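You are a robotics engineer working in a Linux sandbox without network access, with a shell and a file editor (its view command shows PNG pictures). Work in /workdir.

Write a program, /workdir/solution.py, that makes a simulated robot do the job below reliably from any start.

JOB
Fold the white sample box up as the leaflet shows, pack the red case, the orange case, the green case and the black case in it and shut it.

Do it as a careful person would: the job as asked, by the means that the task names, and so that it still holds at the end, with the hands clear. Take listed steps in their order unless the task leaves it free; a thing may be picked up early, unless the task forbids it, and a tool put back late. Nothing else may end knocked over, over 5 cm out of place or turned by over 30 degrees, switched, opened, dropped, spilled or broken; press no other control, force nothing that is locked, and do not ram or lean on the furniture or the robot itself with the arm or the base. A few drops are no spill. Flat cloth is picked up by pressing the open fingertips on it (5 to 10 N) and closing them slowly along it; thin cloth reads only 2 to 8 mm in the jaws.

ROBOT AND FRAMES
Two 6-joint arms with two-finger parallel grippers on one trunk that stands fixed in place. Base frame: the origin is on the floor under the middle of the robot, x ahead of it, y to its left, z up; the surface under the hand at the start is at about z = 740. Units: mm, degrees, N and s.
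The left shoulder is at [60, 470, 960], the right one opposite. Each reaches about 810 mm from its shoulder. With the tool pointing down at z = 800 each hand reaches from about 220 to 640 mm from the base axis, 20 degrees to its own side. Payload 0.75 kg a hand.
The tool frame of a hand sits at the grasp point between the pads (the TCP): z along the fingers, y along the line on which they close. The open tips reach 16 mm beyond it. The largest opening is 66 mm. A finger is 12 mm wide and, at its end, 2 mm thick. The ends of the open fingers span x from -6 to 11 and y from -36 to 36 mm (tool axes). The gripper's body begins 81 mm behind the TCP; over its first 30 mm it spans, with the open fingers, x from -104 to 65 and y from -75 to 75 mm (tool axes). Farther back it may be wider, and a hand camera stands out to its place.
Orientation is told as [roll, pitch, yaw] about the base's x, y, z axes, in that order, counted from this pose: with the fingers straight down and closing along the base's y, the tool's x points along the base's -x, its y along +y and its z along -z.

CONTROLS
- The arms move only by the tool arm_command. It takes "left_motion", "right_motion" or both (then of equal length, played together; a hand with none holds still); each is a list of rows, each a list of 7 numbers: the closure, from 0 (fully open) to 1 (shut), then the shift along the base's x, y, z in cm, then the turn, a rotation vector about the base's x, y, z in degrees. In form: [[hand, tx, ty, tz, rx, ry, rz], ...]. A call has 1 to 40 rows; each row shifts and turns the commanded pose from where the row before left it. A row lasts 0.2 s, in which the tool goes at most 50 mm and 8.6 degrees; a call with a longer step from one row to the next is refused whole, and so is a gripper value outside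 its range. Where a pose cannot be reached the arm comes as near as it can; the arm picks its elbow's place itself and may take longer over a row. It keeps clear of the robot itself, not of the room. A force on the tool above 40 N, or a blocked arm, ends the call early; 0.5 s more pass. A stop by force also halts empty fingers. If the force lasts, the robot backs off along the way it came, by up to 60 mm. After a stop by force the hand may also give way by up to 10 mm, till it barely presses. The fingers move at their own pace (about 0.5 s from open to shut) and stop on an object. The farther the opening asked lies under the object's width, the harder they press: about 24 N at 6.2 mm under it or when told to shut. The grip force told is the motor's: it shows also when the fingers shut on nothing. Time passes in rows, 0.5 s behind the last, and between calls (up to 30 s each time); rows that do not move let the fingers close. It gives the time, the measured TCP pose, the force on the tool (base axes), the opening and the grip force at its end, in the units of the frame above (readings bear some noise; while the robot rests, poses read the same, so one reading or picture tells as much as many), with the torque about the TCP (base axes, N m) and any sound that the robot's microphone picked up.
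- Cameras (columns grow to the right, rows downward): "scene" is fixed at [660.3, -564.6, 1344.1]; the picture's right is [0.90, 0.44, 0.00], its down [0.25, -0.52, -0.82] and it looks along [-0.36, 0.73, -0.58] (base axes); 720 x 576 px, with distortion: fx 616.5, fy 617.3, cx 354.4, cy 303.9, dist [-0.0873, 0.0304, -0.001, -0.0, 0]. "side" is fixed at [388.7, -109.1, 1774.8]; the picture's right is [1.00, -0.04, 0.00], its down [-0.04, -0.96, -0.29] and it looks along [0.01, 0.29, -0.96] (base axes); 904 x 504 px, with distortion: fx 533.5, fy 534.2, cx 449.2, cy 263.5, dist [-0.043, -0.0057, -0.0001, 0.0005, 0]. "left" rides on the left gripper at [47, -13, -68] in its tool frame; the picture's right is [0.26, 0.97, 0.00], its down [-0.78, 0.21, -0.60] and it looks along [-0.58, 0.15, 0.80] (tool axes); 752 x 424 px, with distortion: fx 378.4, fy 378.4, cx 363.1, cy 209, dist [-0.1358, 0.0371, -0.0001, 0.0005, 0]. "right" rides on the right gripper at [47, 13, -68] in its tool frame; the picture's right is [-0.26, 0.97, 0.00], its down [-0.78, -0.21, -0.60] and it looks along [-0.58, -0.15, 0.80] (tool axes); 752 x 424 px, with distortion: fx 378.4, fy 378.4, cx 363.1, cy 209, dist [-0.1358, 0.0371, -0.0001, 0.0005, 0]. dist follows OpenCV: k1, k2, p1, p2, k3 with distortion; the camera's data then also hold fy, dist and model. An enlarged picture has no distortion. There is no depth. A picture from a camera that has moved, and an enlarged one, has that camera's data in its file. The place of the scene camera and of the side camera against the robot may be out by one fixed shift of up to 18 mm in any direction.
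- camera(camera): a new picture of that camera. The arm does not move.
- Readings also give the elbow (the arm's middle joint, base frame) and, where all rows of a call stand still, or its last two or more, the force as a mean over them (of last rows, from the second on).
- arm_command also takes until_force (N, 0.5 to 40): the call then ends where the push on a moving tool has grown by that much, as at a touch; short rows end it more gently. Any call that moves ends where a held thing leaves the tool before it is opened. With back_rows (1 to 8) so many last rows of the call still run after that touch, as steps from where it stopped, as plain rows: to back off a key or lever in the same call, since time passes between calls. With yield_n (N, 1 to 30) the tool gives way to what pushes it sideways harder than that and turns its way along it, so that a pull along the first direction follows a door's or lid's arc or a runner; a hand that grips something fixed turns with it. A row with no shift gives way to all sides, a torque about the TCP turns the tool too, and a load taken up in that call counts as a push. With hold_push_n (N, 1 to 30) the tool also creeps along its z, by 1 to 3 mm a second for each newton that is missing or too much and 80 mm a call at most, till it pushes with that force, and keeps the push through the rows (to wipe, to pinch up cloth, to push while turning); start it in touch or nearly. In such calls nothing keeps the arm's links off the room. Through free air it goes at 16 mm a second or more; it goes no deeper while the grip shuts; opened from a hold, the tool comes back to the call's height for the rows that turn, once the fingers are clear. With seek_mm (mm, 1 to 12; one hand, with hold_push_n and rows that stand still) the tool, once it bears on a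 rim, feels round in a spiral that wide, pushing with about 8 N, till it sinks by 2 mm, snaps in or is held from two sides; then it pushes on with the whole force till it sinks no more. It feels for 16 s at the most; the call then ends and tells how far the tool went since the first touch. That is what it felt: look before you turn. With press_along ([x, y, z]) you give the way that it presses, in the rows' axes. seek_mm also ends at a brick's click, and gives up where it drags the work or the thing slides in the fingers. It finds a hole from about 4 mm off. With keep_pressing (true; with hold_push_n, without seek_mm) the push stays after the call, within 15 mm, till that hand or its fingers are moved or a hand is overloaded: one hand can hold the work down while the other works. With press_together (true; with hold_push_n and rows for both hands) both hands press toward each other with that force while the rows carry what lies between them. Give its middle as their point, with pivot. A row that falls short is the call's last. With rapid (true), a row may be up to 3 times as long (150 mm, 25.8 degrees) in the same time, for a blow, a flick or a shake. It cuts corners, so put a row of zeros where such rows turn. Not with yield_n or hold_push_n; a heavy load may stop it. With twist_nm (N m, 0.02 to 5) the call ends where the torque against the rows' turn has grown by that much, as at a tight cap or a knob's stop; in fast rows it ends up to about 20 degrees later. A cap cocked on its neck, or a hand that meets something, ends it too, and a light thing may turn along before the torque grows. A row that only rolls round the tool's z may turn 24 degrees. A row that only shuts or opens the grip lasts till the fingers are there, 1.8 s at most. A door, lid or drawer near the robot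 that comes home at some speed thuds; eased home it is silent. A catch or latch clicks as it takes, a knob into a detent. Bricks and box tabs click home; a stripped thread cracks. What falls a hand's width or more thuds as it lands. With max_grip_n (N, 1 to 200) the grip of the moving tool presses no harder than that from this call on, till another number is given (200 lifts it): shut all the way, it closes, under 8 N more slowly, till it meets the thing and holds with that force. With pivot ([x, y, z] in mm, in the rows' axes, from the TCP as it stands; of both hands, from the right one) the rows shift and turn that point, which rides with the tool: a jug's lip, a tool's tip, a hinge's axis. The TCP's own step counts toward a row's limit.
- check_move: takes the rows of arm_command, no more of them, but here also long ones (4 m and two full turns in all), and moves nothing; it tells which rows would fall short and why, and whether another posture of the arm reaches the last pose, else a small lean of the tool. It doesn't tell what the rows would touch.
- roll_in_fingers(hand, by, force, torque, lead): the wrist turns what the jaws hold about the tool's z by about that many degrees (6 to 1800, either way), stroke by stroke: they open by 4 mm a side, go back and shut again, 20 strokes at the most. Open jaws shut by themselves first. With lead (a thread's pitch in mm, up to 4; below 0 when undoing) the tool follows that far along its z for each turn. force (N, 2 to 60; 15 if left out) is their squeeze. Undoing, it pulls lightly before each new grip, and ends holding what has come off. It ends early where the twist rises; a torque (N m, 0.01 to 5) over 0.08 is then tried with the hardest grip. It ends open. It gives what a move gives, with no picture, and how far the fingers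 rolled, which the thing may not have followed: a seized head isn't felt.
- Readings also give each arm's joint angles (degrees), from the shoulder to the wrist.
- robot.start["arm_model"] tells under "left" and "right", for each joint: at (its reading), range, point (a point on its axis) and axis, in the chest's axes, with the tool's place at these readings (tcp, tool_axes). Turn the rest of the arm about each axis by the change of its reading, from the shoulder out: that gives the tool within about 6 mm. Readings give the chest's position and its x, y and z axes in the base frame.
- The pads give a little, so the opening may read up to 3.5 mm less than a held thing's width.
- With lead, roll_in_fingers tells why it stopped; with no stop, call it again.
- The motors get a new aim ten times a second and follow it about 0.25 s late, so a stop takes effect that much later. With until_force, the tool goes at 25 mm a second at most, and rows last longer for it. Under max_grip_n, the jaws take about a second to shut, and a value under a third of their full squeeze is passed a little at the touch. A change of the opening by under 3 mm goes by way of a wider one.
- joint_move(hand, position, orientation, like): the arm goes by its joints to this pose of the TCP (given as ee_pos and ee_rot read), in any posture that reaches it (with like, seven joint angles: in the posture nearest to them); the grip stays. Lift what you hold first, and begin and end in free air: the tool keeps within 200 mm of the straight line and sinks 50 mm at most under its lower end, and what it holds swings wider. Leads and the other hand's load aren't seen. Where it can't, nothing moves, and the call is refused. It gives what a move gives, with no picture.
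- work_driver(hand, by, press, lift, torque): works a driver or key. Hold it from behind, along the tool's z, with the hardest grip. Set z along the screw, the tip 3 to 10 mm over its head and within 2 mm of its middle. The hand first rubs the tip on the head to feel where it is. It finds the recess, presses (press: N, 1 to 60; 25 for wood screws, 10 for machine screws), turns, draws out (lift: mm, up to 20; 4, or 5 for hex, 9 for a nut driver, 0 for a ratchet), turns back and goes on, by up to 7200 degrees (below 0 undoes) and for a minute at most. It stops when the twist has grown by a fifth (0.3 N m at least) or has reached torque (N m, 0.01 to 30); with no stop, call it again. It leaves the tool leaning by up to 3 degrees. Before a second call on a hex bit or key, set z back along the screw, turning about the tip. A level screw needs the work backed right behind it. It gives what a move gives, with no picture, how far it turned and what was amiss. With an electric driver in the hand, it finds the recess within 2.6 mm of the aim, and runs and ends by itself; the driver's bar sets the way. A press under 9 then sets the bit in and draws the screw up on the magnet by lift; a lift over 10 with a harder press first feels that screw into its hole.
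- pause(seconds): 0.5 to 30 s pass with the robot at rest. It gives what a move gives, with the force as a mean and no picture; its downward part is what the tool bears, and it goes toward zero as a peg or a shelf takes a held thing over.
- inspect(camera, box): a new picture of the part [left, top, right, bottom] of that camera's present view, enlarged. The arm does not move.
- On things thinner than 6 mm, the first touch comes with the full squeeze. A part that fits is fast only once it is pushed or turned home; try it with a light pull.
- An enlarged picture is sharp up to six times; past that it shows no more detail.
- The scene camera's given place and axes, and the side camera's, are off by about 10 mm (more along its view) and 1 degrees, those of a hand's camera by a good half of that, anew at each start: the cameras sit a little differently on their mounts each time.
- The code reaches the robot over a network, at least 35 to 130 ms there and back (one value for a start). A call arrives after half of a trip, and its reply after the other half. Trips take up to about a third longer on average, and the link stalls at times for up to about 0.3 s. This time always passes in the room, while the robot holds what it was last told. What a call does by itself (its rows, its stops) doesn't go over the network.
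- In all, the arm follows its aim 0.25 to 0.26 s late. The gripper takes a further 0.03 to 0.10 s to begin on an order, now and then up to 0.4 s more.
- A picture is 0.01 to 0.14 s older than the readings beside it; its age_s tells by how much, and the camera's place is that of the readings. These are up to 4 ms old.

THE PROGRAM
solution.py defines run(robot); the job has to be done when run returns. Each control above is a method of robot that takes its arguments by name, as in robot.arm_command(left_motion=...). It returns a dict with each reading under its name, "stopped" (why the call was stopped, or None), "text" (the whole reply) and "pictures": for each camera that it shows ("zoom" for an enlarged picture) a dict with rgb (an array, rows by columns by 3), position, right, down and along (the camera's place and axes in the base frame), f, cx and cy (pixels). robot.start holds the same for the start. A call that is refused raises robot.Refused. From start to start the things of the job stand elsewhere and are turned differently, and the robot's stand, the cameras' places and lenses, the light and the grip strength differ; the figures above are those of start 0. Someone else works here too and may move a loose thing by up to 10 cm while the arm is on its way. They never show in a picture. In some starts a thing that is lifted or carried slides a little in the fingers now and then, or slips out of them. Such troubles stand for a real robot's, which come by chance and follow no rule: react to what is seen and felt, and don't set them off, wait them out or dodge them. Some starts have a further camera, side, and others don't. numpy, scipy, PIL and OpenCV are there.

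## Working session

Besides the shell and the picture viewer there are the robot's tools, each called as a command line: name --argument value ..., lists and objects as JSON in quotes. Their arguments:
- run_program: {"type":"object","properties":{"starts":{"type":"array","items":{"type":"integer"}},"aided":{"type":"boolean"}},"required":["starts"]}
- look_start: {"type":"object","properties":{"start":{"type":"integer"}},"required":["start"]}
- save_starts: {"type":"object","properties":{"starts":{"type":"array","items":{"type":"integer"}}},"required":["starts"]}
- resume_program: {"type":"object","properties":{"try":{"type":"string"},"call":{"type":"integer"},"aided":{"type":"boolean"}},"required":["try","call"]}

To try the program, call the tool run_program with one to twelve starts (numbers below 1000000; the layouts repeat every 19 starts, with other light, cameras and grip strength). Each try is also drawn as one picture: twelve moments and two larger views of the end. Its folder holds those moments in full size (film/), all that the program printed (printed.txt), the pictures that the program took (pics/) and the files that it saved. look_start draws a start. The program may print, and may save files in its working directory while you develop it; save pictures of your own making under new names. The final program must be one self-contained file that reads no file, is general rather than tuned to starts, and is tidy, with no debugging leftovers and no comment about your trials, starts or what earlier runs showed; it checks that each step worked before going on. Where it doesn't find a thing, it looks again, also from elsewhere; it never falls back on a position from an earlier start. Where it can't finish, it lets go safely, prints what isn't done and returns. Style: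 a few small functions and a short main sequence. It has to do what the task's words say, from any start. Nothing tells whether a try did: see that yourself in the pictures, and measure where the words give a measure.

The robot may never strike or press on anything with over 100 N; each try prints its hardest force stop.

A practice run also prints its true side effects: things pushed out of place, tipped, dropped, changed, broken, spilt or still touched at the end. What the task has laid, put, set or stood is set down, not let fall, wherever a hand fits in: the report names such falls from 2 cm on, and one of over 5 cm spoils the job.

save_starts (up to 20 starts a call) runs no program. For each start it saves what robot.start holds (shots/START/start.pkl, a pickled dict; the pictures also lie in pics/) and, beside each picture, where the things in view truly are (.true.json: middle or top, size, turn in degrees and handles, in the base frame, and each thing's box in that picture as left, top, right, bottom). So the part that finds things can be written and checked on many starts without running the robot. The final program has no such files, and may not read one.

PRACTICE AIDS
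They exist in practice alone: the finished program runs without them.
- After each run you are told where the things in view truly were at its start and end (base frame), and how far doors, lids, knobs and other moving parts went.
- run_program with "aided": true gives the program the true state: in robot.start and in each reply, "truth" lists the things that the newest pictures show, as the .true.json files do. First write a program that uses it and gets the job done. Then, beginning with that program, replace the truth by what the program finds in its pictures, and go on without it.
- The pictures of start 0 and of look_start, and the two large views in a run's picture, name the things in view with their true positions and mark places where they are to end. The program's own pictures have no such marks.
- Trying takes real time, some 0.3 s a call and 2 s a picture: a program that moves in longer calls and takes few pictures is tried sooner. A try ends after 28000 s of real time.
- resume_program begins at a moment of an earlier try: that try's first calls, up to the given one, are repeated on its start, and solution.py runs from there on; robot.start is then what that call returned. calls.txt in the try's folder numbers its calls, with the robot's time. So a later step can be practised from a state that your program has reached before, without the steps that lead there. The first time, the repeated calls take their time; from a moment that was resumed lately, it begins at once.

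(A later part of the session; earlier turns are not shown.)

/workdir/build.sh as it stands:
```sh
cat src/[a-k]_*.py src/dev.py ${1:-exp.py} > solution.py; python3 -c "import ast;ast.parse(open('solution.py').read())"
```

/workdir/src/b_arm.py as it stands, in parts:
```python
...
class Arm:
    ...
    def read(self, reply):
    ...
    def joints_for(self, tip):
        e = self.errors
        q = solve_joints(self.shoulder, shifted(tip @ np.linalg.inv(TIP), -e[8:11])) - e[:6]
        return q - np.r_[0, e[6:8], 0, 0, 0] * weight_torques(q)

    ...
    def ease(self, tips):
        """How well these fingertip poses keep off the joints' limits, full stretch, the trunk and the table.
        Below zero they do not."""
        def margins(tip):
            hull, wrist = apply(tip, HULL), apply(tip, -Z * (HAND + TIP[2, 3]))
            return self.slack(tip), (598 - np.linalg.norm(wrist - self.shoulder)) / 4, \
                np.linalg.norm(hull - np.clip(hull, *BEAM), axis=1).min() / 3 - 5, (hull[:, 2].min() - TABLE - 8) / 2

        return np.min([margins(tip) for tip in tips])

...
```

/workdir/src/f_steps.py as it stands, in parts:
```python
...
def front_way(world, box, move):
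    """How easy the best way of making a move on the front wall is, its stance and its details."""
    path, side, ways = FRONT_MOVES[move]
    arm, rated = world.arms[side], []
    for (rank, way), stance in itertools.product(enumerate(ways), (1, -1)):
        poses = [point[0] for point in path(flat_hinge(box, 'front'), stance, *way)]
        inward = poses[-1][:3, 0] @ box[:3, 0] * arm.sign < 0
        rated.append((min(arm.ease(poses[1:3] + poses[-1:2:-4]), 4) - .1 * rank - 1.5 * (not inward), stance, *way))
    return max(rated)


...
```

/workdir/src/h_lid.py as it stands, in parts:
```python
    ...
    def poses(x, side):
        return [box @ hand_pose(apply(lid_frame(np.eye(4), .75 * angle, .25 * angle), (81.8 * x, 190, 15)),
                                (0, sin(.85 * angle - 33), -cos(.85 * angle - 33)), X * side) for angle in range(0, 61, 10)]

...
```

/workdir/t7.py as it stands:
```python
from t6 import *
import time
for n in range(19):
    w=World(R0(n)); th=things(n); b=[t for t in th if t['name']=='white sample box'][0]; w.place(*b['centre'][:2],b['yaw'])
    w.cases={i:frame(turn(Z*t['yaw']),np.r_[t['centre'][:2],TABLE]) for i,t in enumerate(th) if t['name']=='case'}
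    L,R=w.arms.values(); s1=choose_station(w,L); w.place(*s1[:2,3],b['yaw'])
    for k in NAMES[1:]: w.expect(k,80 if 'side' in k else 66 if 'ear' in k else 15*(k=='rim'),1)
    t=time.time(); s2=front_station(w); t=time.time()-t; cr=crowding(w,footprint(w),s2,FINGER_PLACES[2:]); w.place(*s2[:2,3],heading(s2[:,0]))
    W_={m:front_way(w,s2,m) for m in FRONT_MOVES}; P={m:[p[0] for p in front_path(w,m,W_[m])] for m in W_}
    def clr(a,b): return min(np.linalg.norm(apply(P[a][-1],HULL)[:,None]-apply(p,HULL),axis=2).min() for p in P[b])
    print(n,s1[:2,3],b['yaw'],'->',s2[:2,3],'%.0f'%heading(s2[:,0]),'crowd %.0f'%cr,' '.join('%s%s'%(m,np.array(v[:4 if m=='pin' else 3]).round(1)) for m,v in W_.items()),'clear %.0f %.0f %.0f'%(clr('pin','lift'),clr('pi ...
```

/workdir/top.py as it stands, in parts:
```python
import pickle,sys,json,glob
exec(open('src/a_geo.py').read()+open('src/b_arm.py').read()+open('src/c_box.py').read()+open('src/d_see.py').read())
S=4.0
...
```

```bash
cd /workdir && python3 - <<'E'
p='src/b_arm.py'; s=open(p).read()
s=s.replace("""        return np.min([margins(tip) for tip in tips])""","""        leaps = abs(np.diff([self.joints_for(tip) for tip in tips], axis=0)).max(initial=0)
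        return min(np.min([margins(tip) for tip in tips]), 180 - leaps)""")
open(p,'w').write(s)
p='src/f_steps.py'; s=open(p).read()
s=s.replace("arm.ease(poses[1:3] + poses[-1:2:-4])","arm.ease(poses[1:-1:2] + poses[-1:])")
open(p,'w').write(s)
E
sh build.sh; python3 t7.py; for n in 4 15; do G='ERR|FAIL|END|roll|lift|hold|LOCK' python3 mock.py $n & done; wait
```

```text
0 [380. 260.] 34.0 -> [400. 180.] 35 crowd 8 roll[ 2.5 -1.  30. ] lift[ 3.8  1.  50. ] pin[ 4. -1. 30. 15.] hold[ 4. -1. 15.] clear 62 45 34 2.6s
1 [380. 210.] -12.0 -> [380. 160.] 25 crowd 0 roll[ 2.5 -1.  30. ] lift[ 3.8  1.  50. ] pin[ 4. -1. 30. 15.] hold[ 4. -1. 15.] clear 62 45 34 5.6s
2 [380. 200.] 58.0 -> [380. 160.] 45 crowd 0 roll[ 2.5 -1.  30. ] lift[ 3.8  1.  50. ] pin[ 4. -1. 30. 15.] hold[ 4. -1. 15.] clear 62 45 34 0.6s
3 [380. 200.] 60.0 -> [380. 200.] 35 crowd 0 roll[ 2.4 -1.  35. ] lift[ 2.8  1.  50. ] pin[ 4. -1. 30. 15.] hold[ 4. -1. 15.] clear 62 49 40 1.2s
4 [380. 200.] 35.0 -> [380. 120.] 35 crowd 0 roll[ 2.5 -1.  30. ] lift[ 3.1  1.  50. ] pin[ 4. -1. 30. 15.] hold[ 4. -1. 15.] clear 62 45 34 0.5s
5 [380. 270.] 58.0 -> [340. 200.] 45 crowd 76 roll[ 2.5 -1.  30. ] lift[ 3.8  1.  50. ] pin[ 4. -1. 30. 15.] hold[ 4. -1. 15.] clear 62 45 34 2.1s
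6 [390. 220.] -5.0 -> [400. 120.] 25 crowd 0 roll[ 2.4 -1.  30. ] lift[ 3.8  1.  50. ] pin[ 4. -1. 30. 15.] hold[ 2.2 -1.  10. ] clear 62 45 30 6.0s
7 [380. 200.] 61.0 -> [380. 120.] 45 crowd 0 roll[ 2.5 -1.  30. ] lift[ 2.4 -1.  35. ] pin[ 4. -1. 30. 15.] hold[ 4. -1. 15.] clear 68 45 34 0.6s
8 [380. 240.] 84.0 -> [340. 200.] 45 crowd 18 roll[ 2.5 -1.  30. ] lift[ 3.8  1.  50. ] pin[ 4. -1. 30. 15.] hold[ 4. -1. 15.] clear 62 45 34 1.0s
9 [380. 240.] 37.0 -> [340. 200.] 45 crowd 42 roll[ 2.5 -1.  30. ] lift[ 3.8  1.  50. ] pin[ 4. -1. 30. 15.] hold[ 4. -1. 15.] clear 62 45 34 1.5s
10 [380. 210.] 41.0 -> [380. 160.] 45 crowd 0 roll[ 2.5 -1.  30. ] lift[ 3.8  1.  50. ] pin[ 4. -1. 30. 15.] hold[ 4. -1. 15.] clear 62 45 34 0.6s
11 [380. 200.] 26.0 -> [380. 180.] 25 crowd 0 roll[ 2.5 -1.  30. ] lift[ 3.9  1.  35. ] pin[ 4. -1. 30. 15.] hold[ 4. -1. 15.] clear 68 45 34 0.5s
12 [380. 250.] 84.0 -> [340. 200.] 45 crowd 51 roll[ 2.5 -1.  30. ] lift[ 3.8  1.  50. ] pin[ 4. -1. 30. 15.] hold[ 4. -1. 15.] clear 62 45 34 1.5s
13 [390. 220.] -3.0 -> [400. 120.] 25 crowd 0 roll[ 2.4 -1.  30. ] lift[ 3.8  1.  50. ] pin[ 4. -1. 30. 15.] hold[ 2.2 -1.  10. ] clear 62 45 30 5.3s
14 [380. 210.] -22.0 -> [380. 160.] 25 crowd 0 roll[ 2.5 -1.  30. ] lift[ 3.8  1.  50. ] pin[ 4. -1. 30. 15.] hold[ 4. -1. 15.] clear 62 45 34 4.8s
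15 [380. 210.] 148.0 -> [380.  80.] 45 crowd 0 roll[ 2.5 -1.  30. ] lift[ 2.4 -1.  35. ] pin[ 4. -1. 30. 15.] hold[ 4. -1. 15.] clear 68 45 34 1.2s
16 [410. 260.] 79.0 -> [380. 200.] 35 crowd 41 roll[ 2.4 -1.  35. ] lift[ 2.8  1.  50. ] pin[ 4. -1. 30. 15.] hold[ 4. -1. 15.] clear 62 49 40 3.5s
17 [390. 220.] 171.0 -> [380.  80.] 45 crowd 0 roll[ 2.5 -1.  30. ] lift[ 2.4 -1.  35. ] pin[ 4. -1. 30. 15.] hold[ 4. -1. 15.] clear 68 45 34 2.0s
18 [390. 220.] 31.0 -> [380. 160.] 35 crowd 0 roll[ 2.5 -1.  30. ] lift[ 3.8  1.  50. ] pin[ 4. -1. 30. 15.] hold[ 4. -1. 15.] clear 62 45 34 0.5s
[160 313s] lift (3.8, 1, 50, 0, 15) (np.float64(0.0), np.float64(25.0))
[171 339s] roll (2.5, -1, 30) 0 None
[193 372s] LOCKED
[484 814s] lift tip [-78.8 118.6 113.8] err [ 3.  -6.9  8.4] f [-0. -0. -0.] w 3.0 10.0
[500 849s] END
[173 338s] lift (2.4, -1, 35, 0, 15) (np.float64(0.0), np.float64(25.0))
[183 360s] roll (2.5, -1, 30) 0 None
[205 390s] LOCKED
[498 838s] lift tip [-88.8 133.7 118.1] err [-7.   8.3 12.6] f [-1.  1. -2.] w 3.0 10.0
[514 873s] END
```

run_program --starts '[2,4,10,13,26,30,37,33,40,42,44,56]' --aided true

```text
start 2: the program ran to its end; ended at 584 s after 305 calls; force stops 6, the hardest at 40 N; side effects: none; picture: runs/066_start2/film.png
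truly, at the start (base frame, mm): white sample box middle [395.0, 187.0, 741.0], turned 58.0 degrees; case middle [609.0, 96.0, 748.0], turned -73.0 degrees; white sample box inside top [394.0, 188.0, 743.0], turned 58.0 degrees; case middle [322.0, 13.0, 748.0], turned -127.0 degrees; case middle [440.0, -96.0, 748.0], turned -160.0 degrees; case middle [579.0, -37.0, 748.0], turned 42.0 degrees; white sample box right side middle [452.0, 279.0, 741.0], turned to 0.0 degrees (shut 90.0, open 0.0); white sample box right back ear middle [375.0, 326.0, 741.0], turned to 0.0 degrees (shut 90.0, open 0.0); white sample box back wall middle [318.0, 234.0, 741.0], turned to -0.0 degrees (shut 90.0, open 0.0); white sample box right front ear middle [531.0, 231.0, 741.0], turned to -0.0 degrees (shut 90.0, open 0.0); white sample box right lid wing middle [294.0, 364.0, 741.0], turned to 0.0 degrees (shut 90.0, open 0.0); white sample box front wall middle [473.0, 140.0, 741.0], turned to -0.0 degrees (shut 90.0, open 0.0); white sample box lid middle [245.0, 279.0, 741.0], turned to 0.0 degrees (shut 90.0, open 0.0); white sample box wall top middle [494.0, 127.0, 741.0], turned to -0.0 degrees (shut 90.0, open 0.0); box leaflet middle [441.0, 577.0, 873.0], turned -51.0 degrees; white sample box left side middle [339.0, 95.0, 741.0], turned to 0.0 degrees (shut 90.0, open 0.0)
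truly, at the end (base frame, mm): white sample box middle [363.0, 173.0, 741.0], turned 47.0 degrees; case middle [609.0, 96.0, 748.0], turned -73.0 degrees; white sample box inside top [362.0, 175.0, 743.0], turned 47.0 degrees; case middle [322.0, 13.0, 748.0], turned -127.0 degrees; case middle [440.0, -96.0, 748.0], turned -160.0 degrees; case middle [579.0, -37.0, 748.0], turned 42.0 degrees; white sample box left side middle [303.0, 108.0, 763.0], turned to 83.3 degrees (shut 90.0, open 0.0); white sample box left back ear middle [259.0, 177.0, 765.0], turned to 59.4 degrees (shut 90.0, open 0.0); white sample box left front ear middle [376.0, 72.0, 766.0], turned to 60.6 degrees (shut 90.0, open 0.0); white sample box right back ear middle [352.0, 280.0, 766.0], turned to 52.4 degrees (shut 90.0, open 0.0); white sample box right side middle [424.0, 240.0, 763.0], turned to 80.1 degrees (shut 90.0, open 0.0); white sample box back wall middle [296.0, 235.0, 741.0], turned to 0.0 degrees (shut 90.0, open 0.0); white sample box right front ear middle [469.0, 168.0, 767.0], turned to 55.6 degrees (shut 90.0, open 0.0); white sample box front wall middle [430.0, 112.0, 742.0], turned to 0.3 degrees (shut 90.0, open 0.0); white sample box wall top middle [448.0, 95.0, 742.0], turned to 2.4 degrees (shut 90.0, open 0.0); white sample box inner wall middle [465.0, 79.0, 749.0], turned to 17.0 degrees (shut 90.0, open 0.0)
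truly, parts that move: white sample box right side turns from 90 (shut) to 0 (open) degrees: 0 at the start, 0 to 138.6 on the way, 80.1 at the end; white sample box right back ear turns from 90 (shut) to 0 (open) degrees: 0 at the start, -7.9 to 131.3 on the way, 52.4 at the end; white sample box back wall turns from 90 (shut) to 0 (open) degrees: -0 at the start, -0.3 to 0.6 on the way, 0 at the end; white sample box right front ear turns from 90 (shut) to 0 (open) degrees: -0 at the start, -8 to 112.2 on the way, 55.6 at the end; white sample box right lid wing turns from 90 (shut) to 0 (open) degrees: 0 at the start, 0 to 0.2 on the way, 0.2 at the end; white sample box front wall turns from 90 (shut) to 0 (open) degrees: -0 at the start, -0.2 to 0.9 on the way, 0.3 at the end; white sample box lid turns from 90 (shut) to 0 (open) degrees: 0 at the start, -0.3 to 0.1 on the way, 0 at the end; white sample box wall top turns from 90 (shut) to 0 (open) degrees: -0 at the start, -0.1 to 15.5 on the way, 2.4 at the end

start 4: the program ran to its end; ended at 571 s after 312 calls; force stops 5, the hardest at 50 N; side effects: none; picture: runs/066_start4/film.png
truly, at the start (base frame, mm): white sample box middle [361.0, 115.0, 741.0], turned 35.0 degrees; case middle [580.0, -141.0, 748.0], turned 160.0 degrees; white sample box inside top [360.0, 117.0, 743.0], turned 35.0 degrees; case middle [544.0, -23.0, 748.0], turned 53.0 degrees; case middle [506.0, -97.0, 748.0], turned 97.0 degrees; case middle [625.0, 75.0, 748.0], turned 104.0 degrees; white sample box right back ear middle [398.0, 251.0, 741.0], turned to 0.0 degrees (shut 90.0, open 0.0); white sample box right side middle [450.0, 177.0, 741.0], turned to 0.0 degrees (shut 90.0, open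 0.0); white sample box back wall middle [309.0, 190.0, 741.0], turned to -0.0 degrees (shut 90.0, open 0.0); white sample box right lid wing middle [340.0, 318.0, 741.0], turned to 0.0 degrees (shut 90.0, open 0.0); white sample box left front ear middle [325.0, -22.0, 741.0], turned to -0.0 degrees (shut 90.0, open 0.0); white sample box lid middle [261.0, 260.0, 741.0], turned to 0.0 degrees (shut 90.0, open 0.0); white sample box inner wall middle [441.0, 0.0, 741.0], turned to 0.0 degrees (shut 90.0, open 0.0); white sample box wall top middle [427.0, 20.0, 741.0], turned to -0.0 degrees (shut 90.0, open 0.0); white sample box right front ear middle [503.0, 101.0, 741.0], turned to -0.0 degrees (shut 90.0, open 0.0); white sample box front wall middle [413.0, 41.0, 741.0], turned to -0.0 degrees (shut 90.0, open 0.0)
truly, at the end (base frame, mm): white sample box middle [393.0, 164.0, 741.0], turned 28.0 degrees; case middle [580.0, -141.0, 748.0], turned 160.0 degrees; white sample box inside top [392.0, 166.0, 743.0], turned 28.0 degrees; case middle [544.0, -23.0, 748.0], turned 53.0 degrees; case middle [506.0, -97.0, 748.0], turned 97.0 degrees; case middle [625.0, 75.0, 748.0], turned 104.0 degrees; white sample box left side middle [314.0, 122.0, 763.0], turned to 81.5 degrees (shut 90.0, open 0.0); white sample box left front ear middle [371.0, 64.0, 766.0], turned to 62.4 degrees (shut 90.0, open 0.0); white sample box left back ear middle [298.0, 199.0, 766.0], turned to 66.4 degrees (shut 90.0, open 0.0); white sample box right side middle [471.0, 205.0, 763.0], turned to 85.3 degrees (shut 90.0, open 0.0); white sample box right front ear middle [487.0, 124.0, 765.0], turned to 61.4 degrees (shut 90.0, open 0.0); white sample box right back ear middle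 [417.0, 267.0, 764.0], turned to 52.5 degrees (shut 90.0, open 0.0); white sample box front wall middle [435.0, 84.0, 742.0], turned to 0.3 degrees (shut 90.0, open 0.0); white sample box back wall middle [351.0, 244.0, 742.0], turned to 0.0 degrees (shut 90.0, open 0.0); white sample box wall top middle [447.0, 62.0, 743.0], turned to 21.9 degrees (shut 90.0, open 0.0); white sample box inner wall middle [458.0, 42.0, 752.0], turned to -0.6 degrees (shut 90.0, open 0.0)
truly, parts that move: white sample box right back ear turns from 90 (shut) to 0 (open) degrees: 0 at the start, -21.6 to 131.7 on the way, 52.5 at the end; white sample box right side turns from 90 (shut) to 0 (open) degrees: 0 at the start, 0 to 143.7 on the way, 85.3 at the end; white sample box back wall turns from 90 (shut) to 0 (open) degrees: -0 at the start, -0.3 to 0.3 on the way, 0 at the end; white sample box right lid wing turns from 90 (shut) to 0 (open) degrees: 0 at the start, 0 to 0.1 on the way, 0.1 at the end; white sample box left front ear turns from 90 (shut) to 0 (open) degrees: -0 at the start, -29.1 to 122.9 on the way, 62.4 at the end; white sample box lid turns from 90 (shut) to 0 (open) degrees: 0 at the start, -0.2 to 0 on the way, -0.1 at the end; white sample box inner wall turns from 90 (shut) to 0 (open) degrees: 0 at the start, -3.5 to 15 on the way, -0.6 at the end; white sample box wall top turns from 90 (shut) to 0 (open) degrees: -0 at the start, -0.1 to 35.1 on the way, 21.9 at the end

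start 10: the program ran to its end; ended at 527 s after 270 calls; force stops 4, the hardest at 40 N; side effects: none; picture: runs/066_start10/film.png
truly, at the start (base frame, mm): white sample box middle [362.0, 224.0, 741.0], turned 41.0 degrees; case middle [480.0, -24.0, 748.0], turned -53.0 degrees; white sample box inside top [361.0, 225.0, 743.0], turned 41.0 degrees; case middle [525.0, -98.0, 748.0], turned -70.0 degrees; case middle [630.0, -169.0, 748.0], turned 17.0 degrees; case middle [606.0, 70.0, 748.0], turned 88.0 degrees; white sample box right side middle [444.0, 295.0, 741.0], turned to 0.0 degrees (shut 90.0, open 0.0); white sample box right front ear middle [505.0, 225.0, 741.0], turned to -0.0 degrees (shut 90.0, open 0.0); white sample box right back ear middle [385.0, 363.0, 741.0], turned to 0.0 degrees (shut 90.0, open 0.0); white sample box front wall middle [422.0, 155.0, 741.0], turned to -0.0 degrees (shut 90.0, open 0.0); white sample box wall top middle [438.0, 137.0, 741.0], turned to -0.0 degrees (shut 90.0, open 0.0); box leaflet middle [622.0, 428.0, 873.0], turned -49.0 degrees; white sample box back wall middle [303.0, 293.0, 741.0], turned to -0.0 degrees (shut 90.0, open 0.0); white sample box inner wall middle [454.0, 118.0, 741.0], turned to 0.0 degrees (shut 90.0, open 0.0); white sample box right lid wing middle [319.0, 424.0, 741.0], turned to 0.0 degrees (shut 90.0, open 0.0); white sample box left side middle [281.0, 153.0, 741.0], turned to 0.0 degrees (shut 90.0, open 0.0)
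truly, at the end (base frame, mm): white sample box middle [382.0, 194.0, 741.0], turned 36.0 degrees; case middle [470.0, -29.0, 748.0], turned -41.0 degrees; white sample box inside top [381.0, 195.0, 743.0], turned 36.0 degrees; case middle [525.0, -98.0, 748.0], turned -70.0 degrees; case middle [630.0, -169.0, 748.0], turned 17.0 degrees; case middle [606.0, 70.0, 748.0], turned 88.0 degrees; white sample box right side middle [453.0, 246.0, 763.0], turned to 84.8 degrees (shut 90.0, open 0.0); white sample box right front ear middle [479.0, 169.0, 765.0], turned to 65.7 degrees (shut 90.0, open 0.0); white sample box right back ear middle [390.0, 299.0, 765.0], turned to 52.9 degrees (shut 90.0, open 0.0); white sample box back wall middle [328.0, 267.0, 742.0], turned to 0.0 degrees (shut 90.0, open 0.0); white sample box left side middle [309.0, 141.0, 763.0], turned to 82.1 degrees (shut 90.0, open 0.0); white sample box front wall middle [435.0, 120.0, 742.0], turned to 0.3 degrees (shut 90.0, open 0.0); white sample box left back ear middle [282.0, 215.0, 766.0], turned to 65.2 degrees (shut 90.0, open 0.0); white sample box left front ear middle [375.0, 92.0, 766.0], turned to 63.8 degrees (shut 90.0, open 0.0); white sample box wall top middle [450.0, 100.0, 743.0], turned to 16.3 degrees (shut 90.0, open 0.0); white sample box inner wall middle [464.0, 82.0, 750.0], turned to 0.8 degrees (shut 90.0, open 0.0)
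truly, parts that move: white sample box right side turns from 90 (shut) to 0 (open) degrees: 0 at the start, 0 to 142.5 on the way, 84.8 at the end; white sample box right front ear turns from 90 (shut) to 0 (open) degrees: -0 at the start, -18.3 to 128.6 on the way, 65.7 at the end; white sample box right back ear turns from 90 (shut) to 0 (open) degrees: 0 at the start, -18.2 to 126.9 on the way, 52.9 at the end; white sample box front wall turns from 90 (shut) to 0 (open) degrees: -0 at the start, -2.9 to 0.7 on the way, 0.3 at the end; white sample box wall top turns from 90 (shut) to 0 (open) degrees: -0 at the start, -0 to 28.1 on the way, 16.3 at the end; white sample box back wall turns from 90 (shut) to 0 (open) degrees: -0 at the start, -0.2 to 0.3 on the way, 0 at the end; white sample box inner wall turns from 90 (shut) to 0 (open) degrees: 0 at the start, -3.8 to 14.9 on the way, 0.8 at the end; white sample box right lid wing turns from 90 (shut) to 0 (open) degrees: 0 at the start, 0 to 0.2 on the way, 0.2 at the end

start 13: the program ran to its end; ended at 638 s after 359 calls; force stops 3, the hardest at 40 N; side effects: none; picture: runs/066_start13/film.png
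truly, at the start (base frame, mm): white sample box middle [433.0, 68.0, 741.0], turned -3.0 degrees; case middle [297.0, -229.0, 748.0], turned 19.0 degrees; white sample box inside top [433.0, 69.0, 743.0], turned -3.0 degrees; case middle [434.0, -370.0, 748.0], turned 130.0 degrees; case middle [514.0, -237.0, 748.0], turned 159.0 degrees; case middle [422.0, -259.0, 748.0], turned -27.0 degrees; white sample box left side middle [325.0, 73.0, 741.0], turned to 0.0 degrees (shut 90.0, open 0.0); white sample box left front ear middle [321.0, -20.0, 741.0], turned to -0.0 degrees (shut 90.0, open 0.0); white sample box left back ear middle [330.0, 163.0, 741.0], turned to 0.0 degrees (shut 90.0, open 0.0); white sample box front wall middle [429.0, -23.0, 741.0], turned to -0.0 degrees (shut 90.0, open 0.0); white sample box wall top middle [428.0, -48.0, 741.0], turned to -0.0 degrees (shut 90.0, open 0.0); white sample box inner wall middle [426.0, -72.0, 741.0], turned to 0.0 degrees (shut 90.0, open 0.0); white sample box back wall middle [438.0, 158.0, 741.0], turned to -0.0 degrees (shut 90.0, open 0.0); white sample box left lid wing middle [344.0, 251.0, 741.0], turned to 0.0 degrees (shut 90.0, open 0.0); white sample box lid middle [442.0, 244.0, 741.0], turned to -0.0 degrees (shut 90.0, open 0.0); white sample box right side middle [541.0, 63.0, 741.0], turned to 0.0 degrees (shut 90.0, open 0.0)
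truly, at the end (base frame, mm): white sample box middle [373.0, 177.0, 741.0], turned 27.0 degrees; case middle [297.0, -229.0, 748.0], turned 19.0 degrees; white sample box inside top [372.0, 179.0, 743.0], turned 27.0 degrees; case middle [434.0, -370.0, 748.0], turned 130.0 degrees; case middle [514.0, -237.0, 748.0], turned 159.0 degrees; case middle [422.0, -259.0, 748.0], turned -27.0 degrees; white sample box left back ear middle [277.0, 214.0, 767.0], turned to 64.7 degrees (shut 90.0, open 0.0); white sample box left side middle [292.0, 137.0, 763.0], turned to 77.7 degrees (shut 90.0, open 0.0); white sample box right side middle [454.0, 218.0, 763.0], turned to 81.2 degrees (shut 90.0, open 0.0); white sample box right back ear middle [400.0, 281.0, 766.0], turned to 51.8 degrees (shut 90.0, open 0.0); white sample box right front ear middle [466.0, 137.0, 766.0], turned to 64.6 degrees (shut 90.0, open 0.0); white sample box back wall middle [333.0, 259.0, 742.0], turned to 0.1 degrees (shut 90.0, open 0.0); white sample box left front ear middle [345.0, 66.0, 766.0], turned to 38.1 degrees (shut 90.0, open 0.0); white sample box front wall middle [414.0, 96.0, 742.0], turned to 0.2 degrees (shut 90.0, open 0.0); white sample box inner wall middle [432.0, 60.0, 759.0], turned to 52.1 degrees (shut 90.0, open 0.0); white sample box wall top middle [425.0, 74.0, 742.0], turned to 3.1 degrees (shut 90.0, open 0.0)
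truly, parts that move: white sample box left side turns from 90 (shut) to 0 (open) degrees: 0 at the start, 0 to 138.5 on the way, 77.7 at the end; white sample box left front ear turns from 90 (shut) to 0 (open) degrees: -0 at the start, -7.8 to 127.9 on the way, 38.1 at the end; white sample box left back ear turns from 90 (shut) to 0 (open) degrees: 0 at the start, -7.7 to 125.7 on the way, 64.7 at the end; white sample box front wall turns from 90 (shut) to 0 (open) degrees: -0 at the start, -0.3 to 7.2 on the way, 0.2 at the end; white sample box wall top turns from 90 (shut) to 0 (open) degrees: -0 at the start, -0.1 to 15.5 on the way, 3.1 at the end; white sample box inner wall turns from 90 (shut) to 0 (open) degrees: 0 at the start, 0 to 122.6 on the way, 52.1 at the end; white sample box back wall turns from 90 (shut) to 0 (open) degrees: -0 at the start, -0.3 to 0.2 on the way, 0.1 at the end; white sample box left lid wing turns from 90 (shut) to 0 (open) degrees: 0 at the start, 0 to 0.4 on the way, 0.4 at the end

start 26: the program ran to its end; ended at 354 s after 180 calls; force stops 1, the hardest at 40 N; side effects: none; picture: runs/066_start26/film.png
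truly, at the start (base frame, mm): white sample box middle [393.0, 132.0, 741.0], turned 61.0 degrees; case middle [600.0, -35.0, 748.0], turned -82.0 degrees; white sample box inside top [392.0, 133.0, 743.0], turned 61.0 degrees; case middle [602.0, 83.0, 748.0], turned -38.0 degrees; case middle [519.0, -146.0, 748.0], turned 112.0 degrees; case middle [469.0, -74.0, 748.0], turned 43.0 degrees; white sample box back wall middle [314.0, 177.0, 741.0], turned to -0.0 degrees (shut 90.0, open 0.0); white sample box right side middle [446.0, 226.0, 741.0], turned to 0.0 degrees (shut 90.0, open 0.0); white sample box right back ear middle [368.0, 270.0, 741.0], turned to 0.0 degrees (shut 90.0, open 0.0); white sample box front wall middle [473.0, 88.0, 741.0], turned to -0.0 degrees (shut 90.0, open 0.0); white sample box left side middle [340.0, 38.0, 741.0], turned to 0.0 degrees (shut 90.0, open 0.0); white sample box left front ear middle [421.0, -7.0, 741.0], turned to -0.0 degrees (shut 90.0, open 0.0); white sample box wall top middle [494.0, 75.0, 741.0], turned to -0.0 degrees (shut 90.0, open 0.0); white sample box right front ear middle [527.0, 181.0, 741.0], turned to -0.0 degrees (shut 90.0, open 0.0); white sample box left back ear middle [262.0, 82.0, 741.0], turned to 0.0 degrees (shut 90.0, open 0.0); white sample box lid middle [240.0, 219.0, 741.0], turned to 0.0 degrees (shut 90.0, open 0.0)
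truly, at the end (base frame, mm): white sample box middle [387.0, 191.0, 742.0], turned 58.0 degrees; case middle [600.0, -35.0, 748.0], turned -82.0 degrees; white sample box inside top [386.0, 192.0, 743.0], turned 58.0 degrees; case middle [602.0, 83.0, 748.0], turned -38.0 degrees; case middle [519.0, -146.0, 748.0], turned 112.0 degrees; case middle [469.0, -74.0, 748.0], turned 43.0 degrees; white sample box inner wall middle [506.0, 117.0, 746.0], turned to -1.5 degrees (shut 90.0, open 0.0); white sample box wall top middle [485.0, 130.0, 742.0], turned to 10.5 degrees (shut 90.0, open 0.0); white sample box front wall middle [464.0, 143.0, 742.0], turned to 0.0 degrees (shut 90.0, open 0.0); white sample box left front ear middle [418.0, 96.0, 766.0], turned to 65.5 degrees (shut 90.0, open 0.0); white sample box right front ear middle [489.0, 207.0, 768.0], turned to 63.6 degrees (shut 90.0, open 0.0); white sample box left side middle [340.0, 116.0, 763.0], turned to 82.5 degrees (shut 90.0, open 0.0); white sample box right side middle [436.0, 268.0, 763.0], turned to 77.9 degrees (shut 90.0, open 0.0); white sample box left back ear middle [285.0, 175.0, 765.0], turned to 59.1 degrees (shut 90.0, open 0.0); white sample box right back ear middle [360.0, 290.0, 767.0], turned to 65.8 degrees (shut 90.0, open 0.0); white sample box back wall middle [311.0, 240.0, 742.0], turned to -0.0 degrees (shut 90.0, open 0.0)
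truly, parts that move: white sample box back wall turns from 90 (shut) to 0 (open) degrees: -0 at the start, -0.2 to 0.2 on the way, -0 at the end; white sample box right side turns from 90 (shut) to 0 (open) degrees: 0 at the start, 0 to 149.1 on the way, 77.9 at the end; white sample box right back ear turns from 90 (shut) to 0 (open) degrees: 0 at the start, -30.9 to 128.6 on the way, 65.8 at the end; white sample box front wall turns from 90 (shut) to 0 (open) degrees: -0 at the start, -2.7 to 0.8 on the way, 0 at the end; white sample box left side turns from 90 (shut) to 0 (open) degrees: 0 at the start, 0 to 146 on the way, 82.5 at the end; white sample box left front ear turns from 90 (shut) to 0 (open) degrees: -0 at the start, -22.1 to 127.8 on the way, 65.5 at the end; white sample box wall top turns from 90 (shut) to 0 (open) degrees: -0 at the start, -0 to 26.6 on the way, 10.5 at the end; white sample box right front ear turns from 90 (shut) to 0 (open) degrees: -0 at the start, -30.5 to 122.2 on the way, 63.6 at the end

start 30: the program ran to its end; ended at 631 s after 352 calls; force stops 3, the hardest at 40 N; side effects: none; picture: runs/066_start30/film.png
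truly, at the start (base frame, mm): white sample box middle [317.0, 136.0, 741.0], turned 26.0 degrees; case middle [564.0, -50.0, 748.0], turned 21.0 degrees; white sample box inside top [317.0, 137.0, 743.0], turned 26.0 degrees; case middle [557.0, -186.0, 748.0], turned 93.0 degrees; case middle [450.0, -39.0, 748.0], turned -154.0 degrees; case middle [503.0, -129.0, 748.0], turned 141.0 degrees; white sample box right side middle [415.0, 183.0, 741.0], turned to 0.0 degrees (shut 90.0, open 0.0); white sample box right back ear middle [375.0, 264.0, 741.0], turned to 0.0 degrees (shut 90.0, open 0.0); white sample box back wall middle [278.0, 217.0, 741.0], turned to -0.0 degrees (shut 90.0, open 0.0); white sample box right front ear middle [455.0, 100.0, 741.0], turned to -0.0 degrees (shut 90.0, open 0.0); white sample box front wall middle [357.0, 54.0, 741.0], turned to -0.0 degrees (shut 90.0, open 0.0); white sample box wall top middle [368.0, 32.0, 741.0], turned to -0.0 degrees (shut 90.0, open 0.0); white sample box right lid wing middle [327.0, 340.0, 741.0], turned to 0.0 degrees (shut 90.0, open 0.0); white sample box lid middle [240.0, 294.0, 741.0], turned to 0.0 degrees (shut 90.0, open 0.0); white sample box inner wall middle [379.0, 10.0, 741.0], turned to 0.0 degrees (shut 90.0, open 0.0); white sample box left side middle [220.0, 88.0, 741.0], turned to 0.0 degrees (shut 90.0, open 0.0)
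truly, at the end (base frame, mm): white sample box middle [405.0, 188.0, 741.0], turned 25.0 degrees; case middle [564.0, -50.0, 748.0], turned 21.0 degrees; white sample box inside top [405.0, 189.0, 743.0], turned 25.0 degrees; case middle [557.0, -186.0, 748.0], turned 93.0 degrees; case middle [448.0, -42.0, 748.0], turned -153.0 degrees; case middle [503.0, -129.0, 748.0], turned 141.0 degrees; white sample box left back ear middle [309.0, 228.0, 767.0], turned to 61.3 degrees (shut 90.0, open 0.0); white sample box left side middle [323.0, 149.0, 763.0], turned to 79.1 degrees (shut 90.0, open 0.0); white sample box right back ear middle [435.0, 291.0, 766.0], turned to 53.1 degrees (shut 90.0, open 0.0); white sample box right side middle [487.0, 226.0, 763.0], turned to 79.7 degrees (shut 90.0, open 0.0); white sample box left front ear middle [377.0, 81.0, 766.0], turned to 46.8 degrees (shut 90.0, open 0.0); white sample box back wall middle [367.0, 270.0, 742.0], turned to 0.0 degrees (shut 90.0, open 0.0); white sample box right front ear middle [497.0, 147.0, 767.0], turned to 68.2 degrees (shut 90.0, open 0.0); white sample box front wall middle [444.0, 106.0, 742.0], turned to 0.5 degrees (shut 90.0, open 0.0); white sample box inner wall middle [459.0, 75.0, 767.0], turned to 5.9 degrees (shut 90.0, open 0.0); white sample box wall top middle [454.0, 85.0, 745.0], turned to 57.0 degrees (shut 90.0, open 0.0)
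truly, parts that move: white sample box right side turns from 90 (shut) to 0 (open) degrees: 0 at the start, 0 to 142.7 on the way, 79.7 at the end; white sample box right back ear turns from 90 (shut) to 0 (open) degrees: 0 at the start, -10.9 to 131.7 on the way, 53.1 at the end; white sample box back wall turns from 90 (shut) to 0 (open) degrees: -0 at the start, -0.1 to 0.4 on the way, 0 at the end; white sample box right front ear turns from 90 (shut) to 0 (open) degrees: -0 at the start, -10.8 to 131.6 on the way, 68.2 at the end; white sample box front wall turns from 90 (shut) to 0 (open) degrees: -0 at the start, -0.2 to 12.8 on the way, 0.5 at the end; white sample box wall top turns from 90 (shut) to 0 (open) degrees: -0 at the start, -0 to 122.3 on the way, 57 at the end; white sample box right lid wing turns from 90 (shut) to 0 (open) degrees: 0 at the start, 0 to 0.3 on the way, 0.3 at the end; white sample box lid turns from 90 (shut) to 0 (open) degrees: 0 at the start, -0.1 to 0.1 on the way, -0.1 at the end

start 37: the program ran to its end; ended at 669 s after 382 calls; force stops 4, the hardest at 42 N; side effects: none; picture: runs/066_start37/film.png
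truly, at the start (base frame, mm): white sample box middle [404.0, 214.0, 741.0], turned 31.0 degrees; case middle [617.0, 96.0, 748.0], turned -80.0 degrees; white sample box inside top [403.0, 216.0, 743.0], turned 31.0 degrees; case middle [542.0, -77.0, 748.0], turned 33.0 degrees; case middle [657.0, -128.0, 748.0], turned 2.0 degrees; case middle [413.0, -58.0, 748.0], turned -4.0 degrees; white sample box left side middle [311.0, 158.0, 741.0], turned to 0.0 degrees (shut 90.0, open 0.0); white sample box left front ear middle [360.0, 79.0, 741.0], turned to -0.0 degrees (shut 90.0, open 0.0); white sample box left back ear middle [265.0, 235.0, 741.0], turned to 0.0 degrees (shut 90.0, open 0.0); white sample box front wall middle [451.0, 137.0, 741.0], turned to -0.0 degrees (shut 90.0, open 0.0); white sample box back wall middle [356.0, 292.0, 741.0], turned to -0.0 degrees (shut 90.0, open 0.0); white sample box wall top middle [464.0, 116.0, 741.0], turned to -0.0 degrees (shut 90.0, open 0.0); white sample box inner wall middle [477.0, 95.0, 741.0], turned to 0.0 degrees (shut 90.0, open 0.0); white sample box left lid wing middle [227.0, 316.0, 741.0], turned to 0.0 degrees (shut 90.0, open 0.0); white sample box lid middle [312.0, 365.0, 741.0], turned to -0.0 degrees (shut 90.0, open 0.0); white sample box right side middle [496.0, 271.0, 741.0], turned to 0.0 degrees (shut 90.0, open 0.0)
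truly, at the end (base frame, mm): white sample box middle [388.0, 186.0, 741.0], turned 35.0 degrees; case middle [617.0, 96.0, 748.0], turned -80.0 degrees; white sample box inside top [387.0, 188.0, 743.0], turned 35.0 degrees; case middle [542.0, -77.0, 748.0], turned 33.0 degrees; case middle [657.0, -128.0, 748.0], turned 2.0 degrees; case middle [413.0, -58.0, 748.0], turned -4.0 degrees; white sample box left back ear middle [290.0, 209.0, 766.0], turned to 69.1 degrees (shut 90.0, open 0.0); white sample box left side middle [314.0, 135.0, 763.0], turned to 80.8 degrees (shut 90.0, open 0.0); white sample box right back ear middle [398.0, 291.0, 765.0], turned to 55.6 degrees (shut 90.0, open 0.0); white sample box right side middle [460.0, 238.0, 763.0], turned to 83.2 degrees (shut 90.0, open 0.0); white sample box left front ear middle [378.0, 76.0, 766.0], turned to 45.5 degrees (shut 90.0, open 0.0); white sample box back wall middle [335.0, 261.0, 742.0], turned to 0.0 degrees (shut 90.0, open 0.0); white sample box right front ear middle [485.0, 160.0, 766.0], turned to 65.0 degrees (shut 90.0, open 0.0); white sample box front wall middle [440.0, 112.0, 742.0], turned to 0.4 degrees (shut 90.0, open 0.0); white sample box inner wall middle [461.0, 82.0, 765.0], turned to 0.2 degrees (shut 90.0, open 0.0); white sample box wall top middle [453.0, 93.0, 745.0], turned to 56.5 degrees (shut 90.0, open 0.0)
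truly, parts that move: white sample box left side turns from 90 (shut) to 0 (open) degrees: 0 at the start, 0 to 147.1 on the way, 80.8 at the end; white sample box left front ear turns from 90 (shut) to 0 (open) degrees: -0 at the start, -30.5 to 115.4 on the way, 45.5 at the end; white sample box left back ear turns from 90 (shut) to 0 (open) degrees: 0 at the start, -30.6 to 133.7 on the way, 69.1 at the end; white sample box front wall turns from 90 (shut) to 0 (open) degrees: -0 at the start, -0.2 to 13.1 on the way, 0.4 at the end; white sample box back wall turns from 90 (shut) to 0 (open) degrees: -0 at the start, -0.4 to 0.7 on the way, 0 at the end; white sample box wall top turns from 90 (shut) to 0 (open) degrees: -0 at the start, -0.1 to 131.6 on the way, 56.5 at the end; white sample box inner wall turns from 90 (shut) to 0 (open) degrees: 0 at the start, -1.5 to 15 on the way, 0.2 at the end; white sample box left lid wing turns from 90 (shut) to 0 (open) degrees: 0 at the start, 0 to 0.1 on the way, 0.1 at the end

start 33: the program ran to its end; ended at 589 s after 308 calls; force stops 5, the hardest at 41 N; side effects: none; picture: runs/066_start33/film.png
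truly, at the start (base frame, mm): white sample box middle [424.0, 57.0, 741.0], turned -22.0 degrees; case middle [312.0, -294.0, 748.0], turned 151.0 degrees; white sample box inside top [425.0, 59.0, 743.0], turned -22.0 degrees; case middle [517.0, -259.0, 748.0], turned -178.0 degrees; case middle [389.0, -299.0, 748.0], turned -1.0 degrees; case middle [302.0, -213.0, 748.0], turned 146.0 degrees; white sample box left front ear middle [289.0, 12.0, 741.0], turned to -0.0 degrees (shut 90.0, open 0.0); white sample box left side middle [324.0, 98.0, 741.0], turned to 0.0 degrees (shut 90.0, open 0.0); white sample box front wall middle [390.0, -27.0, 741.0], turned to -0.0 degrees (shut 90.0, open 0.0); white sample box wall top middle [380.0, -50.0, 741.0], turned to -0.0 degrees (shut 90.0, open 0.0); white sample box inner wall middle [371.0, -73.0, 741.0], turned to 0.0 degrees (shut 90.0, open 0.0); white sample box left back ear middle [359.0, 181.0, 741.0], turned to 0.0 degrees (shut 90.0, open 0.0); white sample box back wall middle [459.0, 141.0, 741.0], turned to -0.0 degrees (shut 90.0, open 0.0); white sample box right front ear middle [489.0, -70.0, 741.0], turned to -0.0 degrees (shut 90.0, open 0.0); white sample box right side middle [524.0, 16.0, 741.0], turned to 0.0 degrees (shut 90.0, open 0.0); white sample box left lid wing middle [401.0, 260.0, 741.0], turned to 0.0 degrees (shut 90.0, open 0.0)
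truly, at the end (base frame, mm): white sample box middle [379.0, 173.0, 742.0], turned 23.0 degrees; case middle [312.0, -294.0, 748.0], turned 151.0 degrees; white sample box inside top [379.0, 174.0, 743.0], turned 23.0 degrees; case middle [517.0, -259.0, 748.0], turned -178.0 degrees; case middle [389.0, -299.0, 748.0], turned -1.0 degrees; case middle [302.0, -213.0, 748.0], turned 146.0 degrees; white sample box left back ear middle [285.0, 216.0, 767.0], turned to 63.3 degrees (shut 90.0, open 0.0); white sample box right back ear middle [410.0, 272.0, 764.0], turned to 56.1 degrees (shut 90.0, open 0.0); white sample box left side middle [296.0, 137.0, 763.0], turned to 79.1 degrees (shut 90.0, open 0.0); white sample box right side middle [460.0, 207.0, 763.0], turned to 87.8 degrees (shut 90.0, open 0.0); white sample box left front ear middle [349.0, 73.0, 767.0], turned to 60.4 degrees (shut 90.0, open 0.0); white sample box back wall middle [343.0, 256.0, 742.0], turned to 0.0 degrees (shut 90.0, open 0.0); white sample box right front ear middle [470.0, 125.0, 764.0], turned to 58.0 degrees (shut 90.0, open 0.0); white sample box front wall middle [415.0, 89.0, 742.0], turned to 0.4 degrees (shut 90.0, open 0.0); white sample box wall top middle [425.0, 67.0, 743.0], turned to 14.2 degrees (shut 90.0, open 0.0); white sample box inner wall middle [435.0, 45.0, 749.0], turned to -1.1 degrees (shut 90.0, open 0.0)
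truly, parts that move: white sample box left front ear turns from 90 (shut) to 0 (open) degrees: -0 at the start, -5.5 to 118.7 on the way, 60.4 at the end; white sample box left side turns from 90 (shut) to 0 (open) degrees: 0 at the start, 0 to 137 on the way, 79.1 at the end; white sample box front wall turns from 90 (shut) to 0 (open) degrees: -0 at the start, -0.2 to 0.8 on the way, 0.4 at the end; white sample box wall top turns from 90 (shut) to 0 (open) degrees: -0 at the start, -0.1 to 39.4 on the way, 14.2 at the end; white sample box inner wall turns from 90 (shut) to 0 (open) degrees: 0 at the start, -1.3 to 14.3 on the way, -1.1 at the end; white sample box left back ear turns from 90 (shut) to 0 (open) degrees: 0 at the start, -5.4 to 124 on the way, 63.3 at the end; white sample box back wall turns from 90 (shut) to 0 (open) degrees: -0 at the start, -0.1 to 0.7 on the way, 0 at the end; white sample box right front ear turns from 90 (shut) to 0 (open) degrees: -0 at the start, -32.1 to 113.6 on the way, 58 at the end

start 40: the program ran to its end; ended at 992 s after 583 calls; force stops 7, the hardest at 42 N; side effects: none; picture: runs/066_start40/film.png
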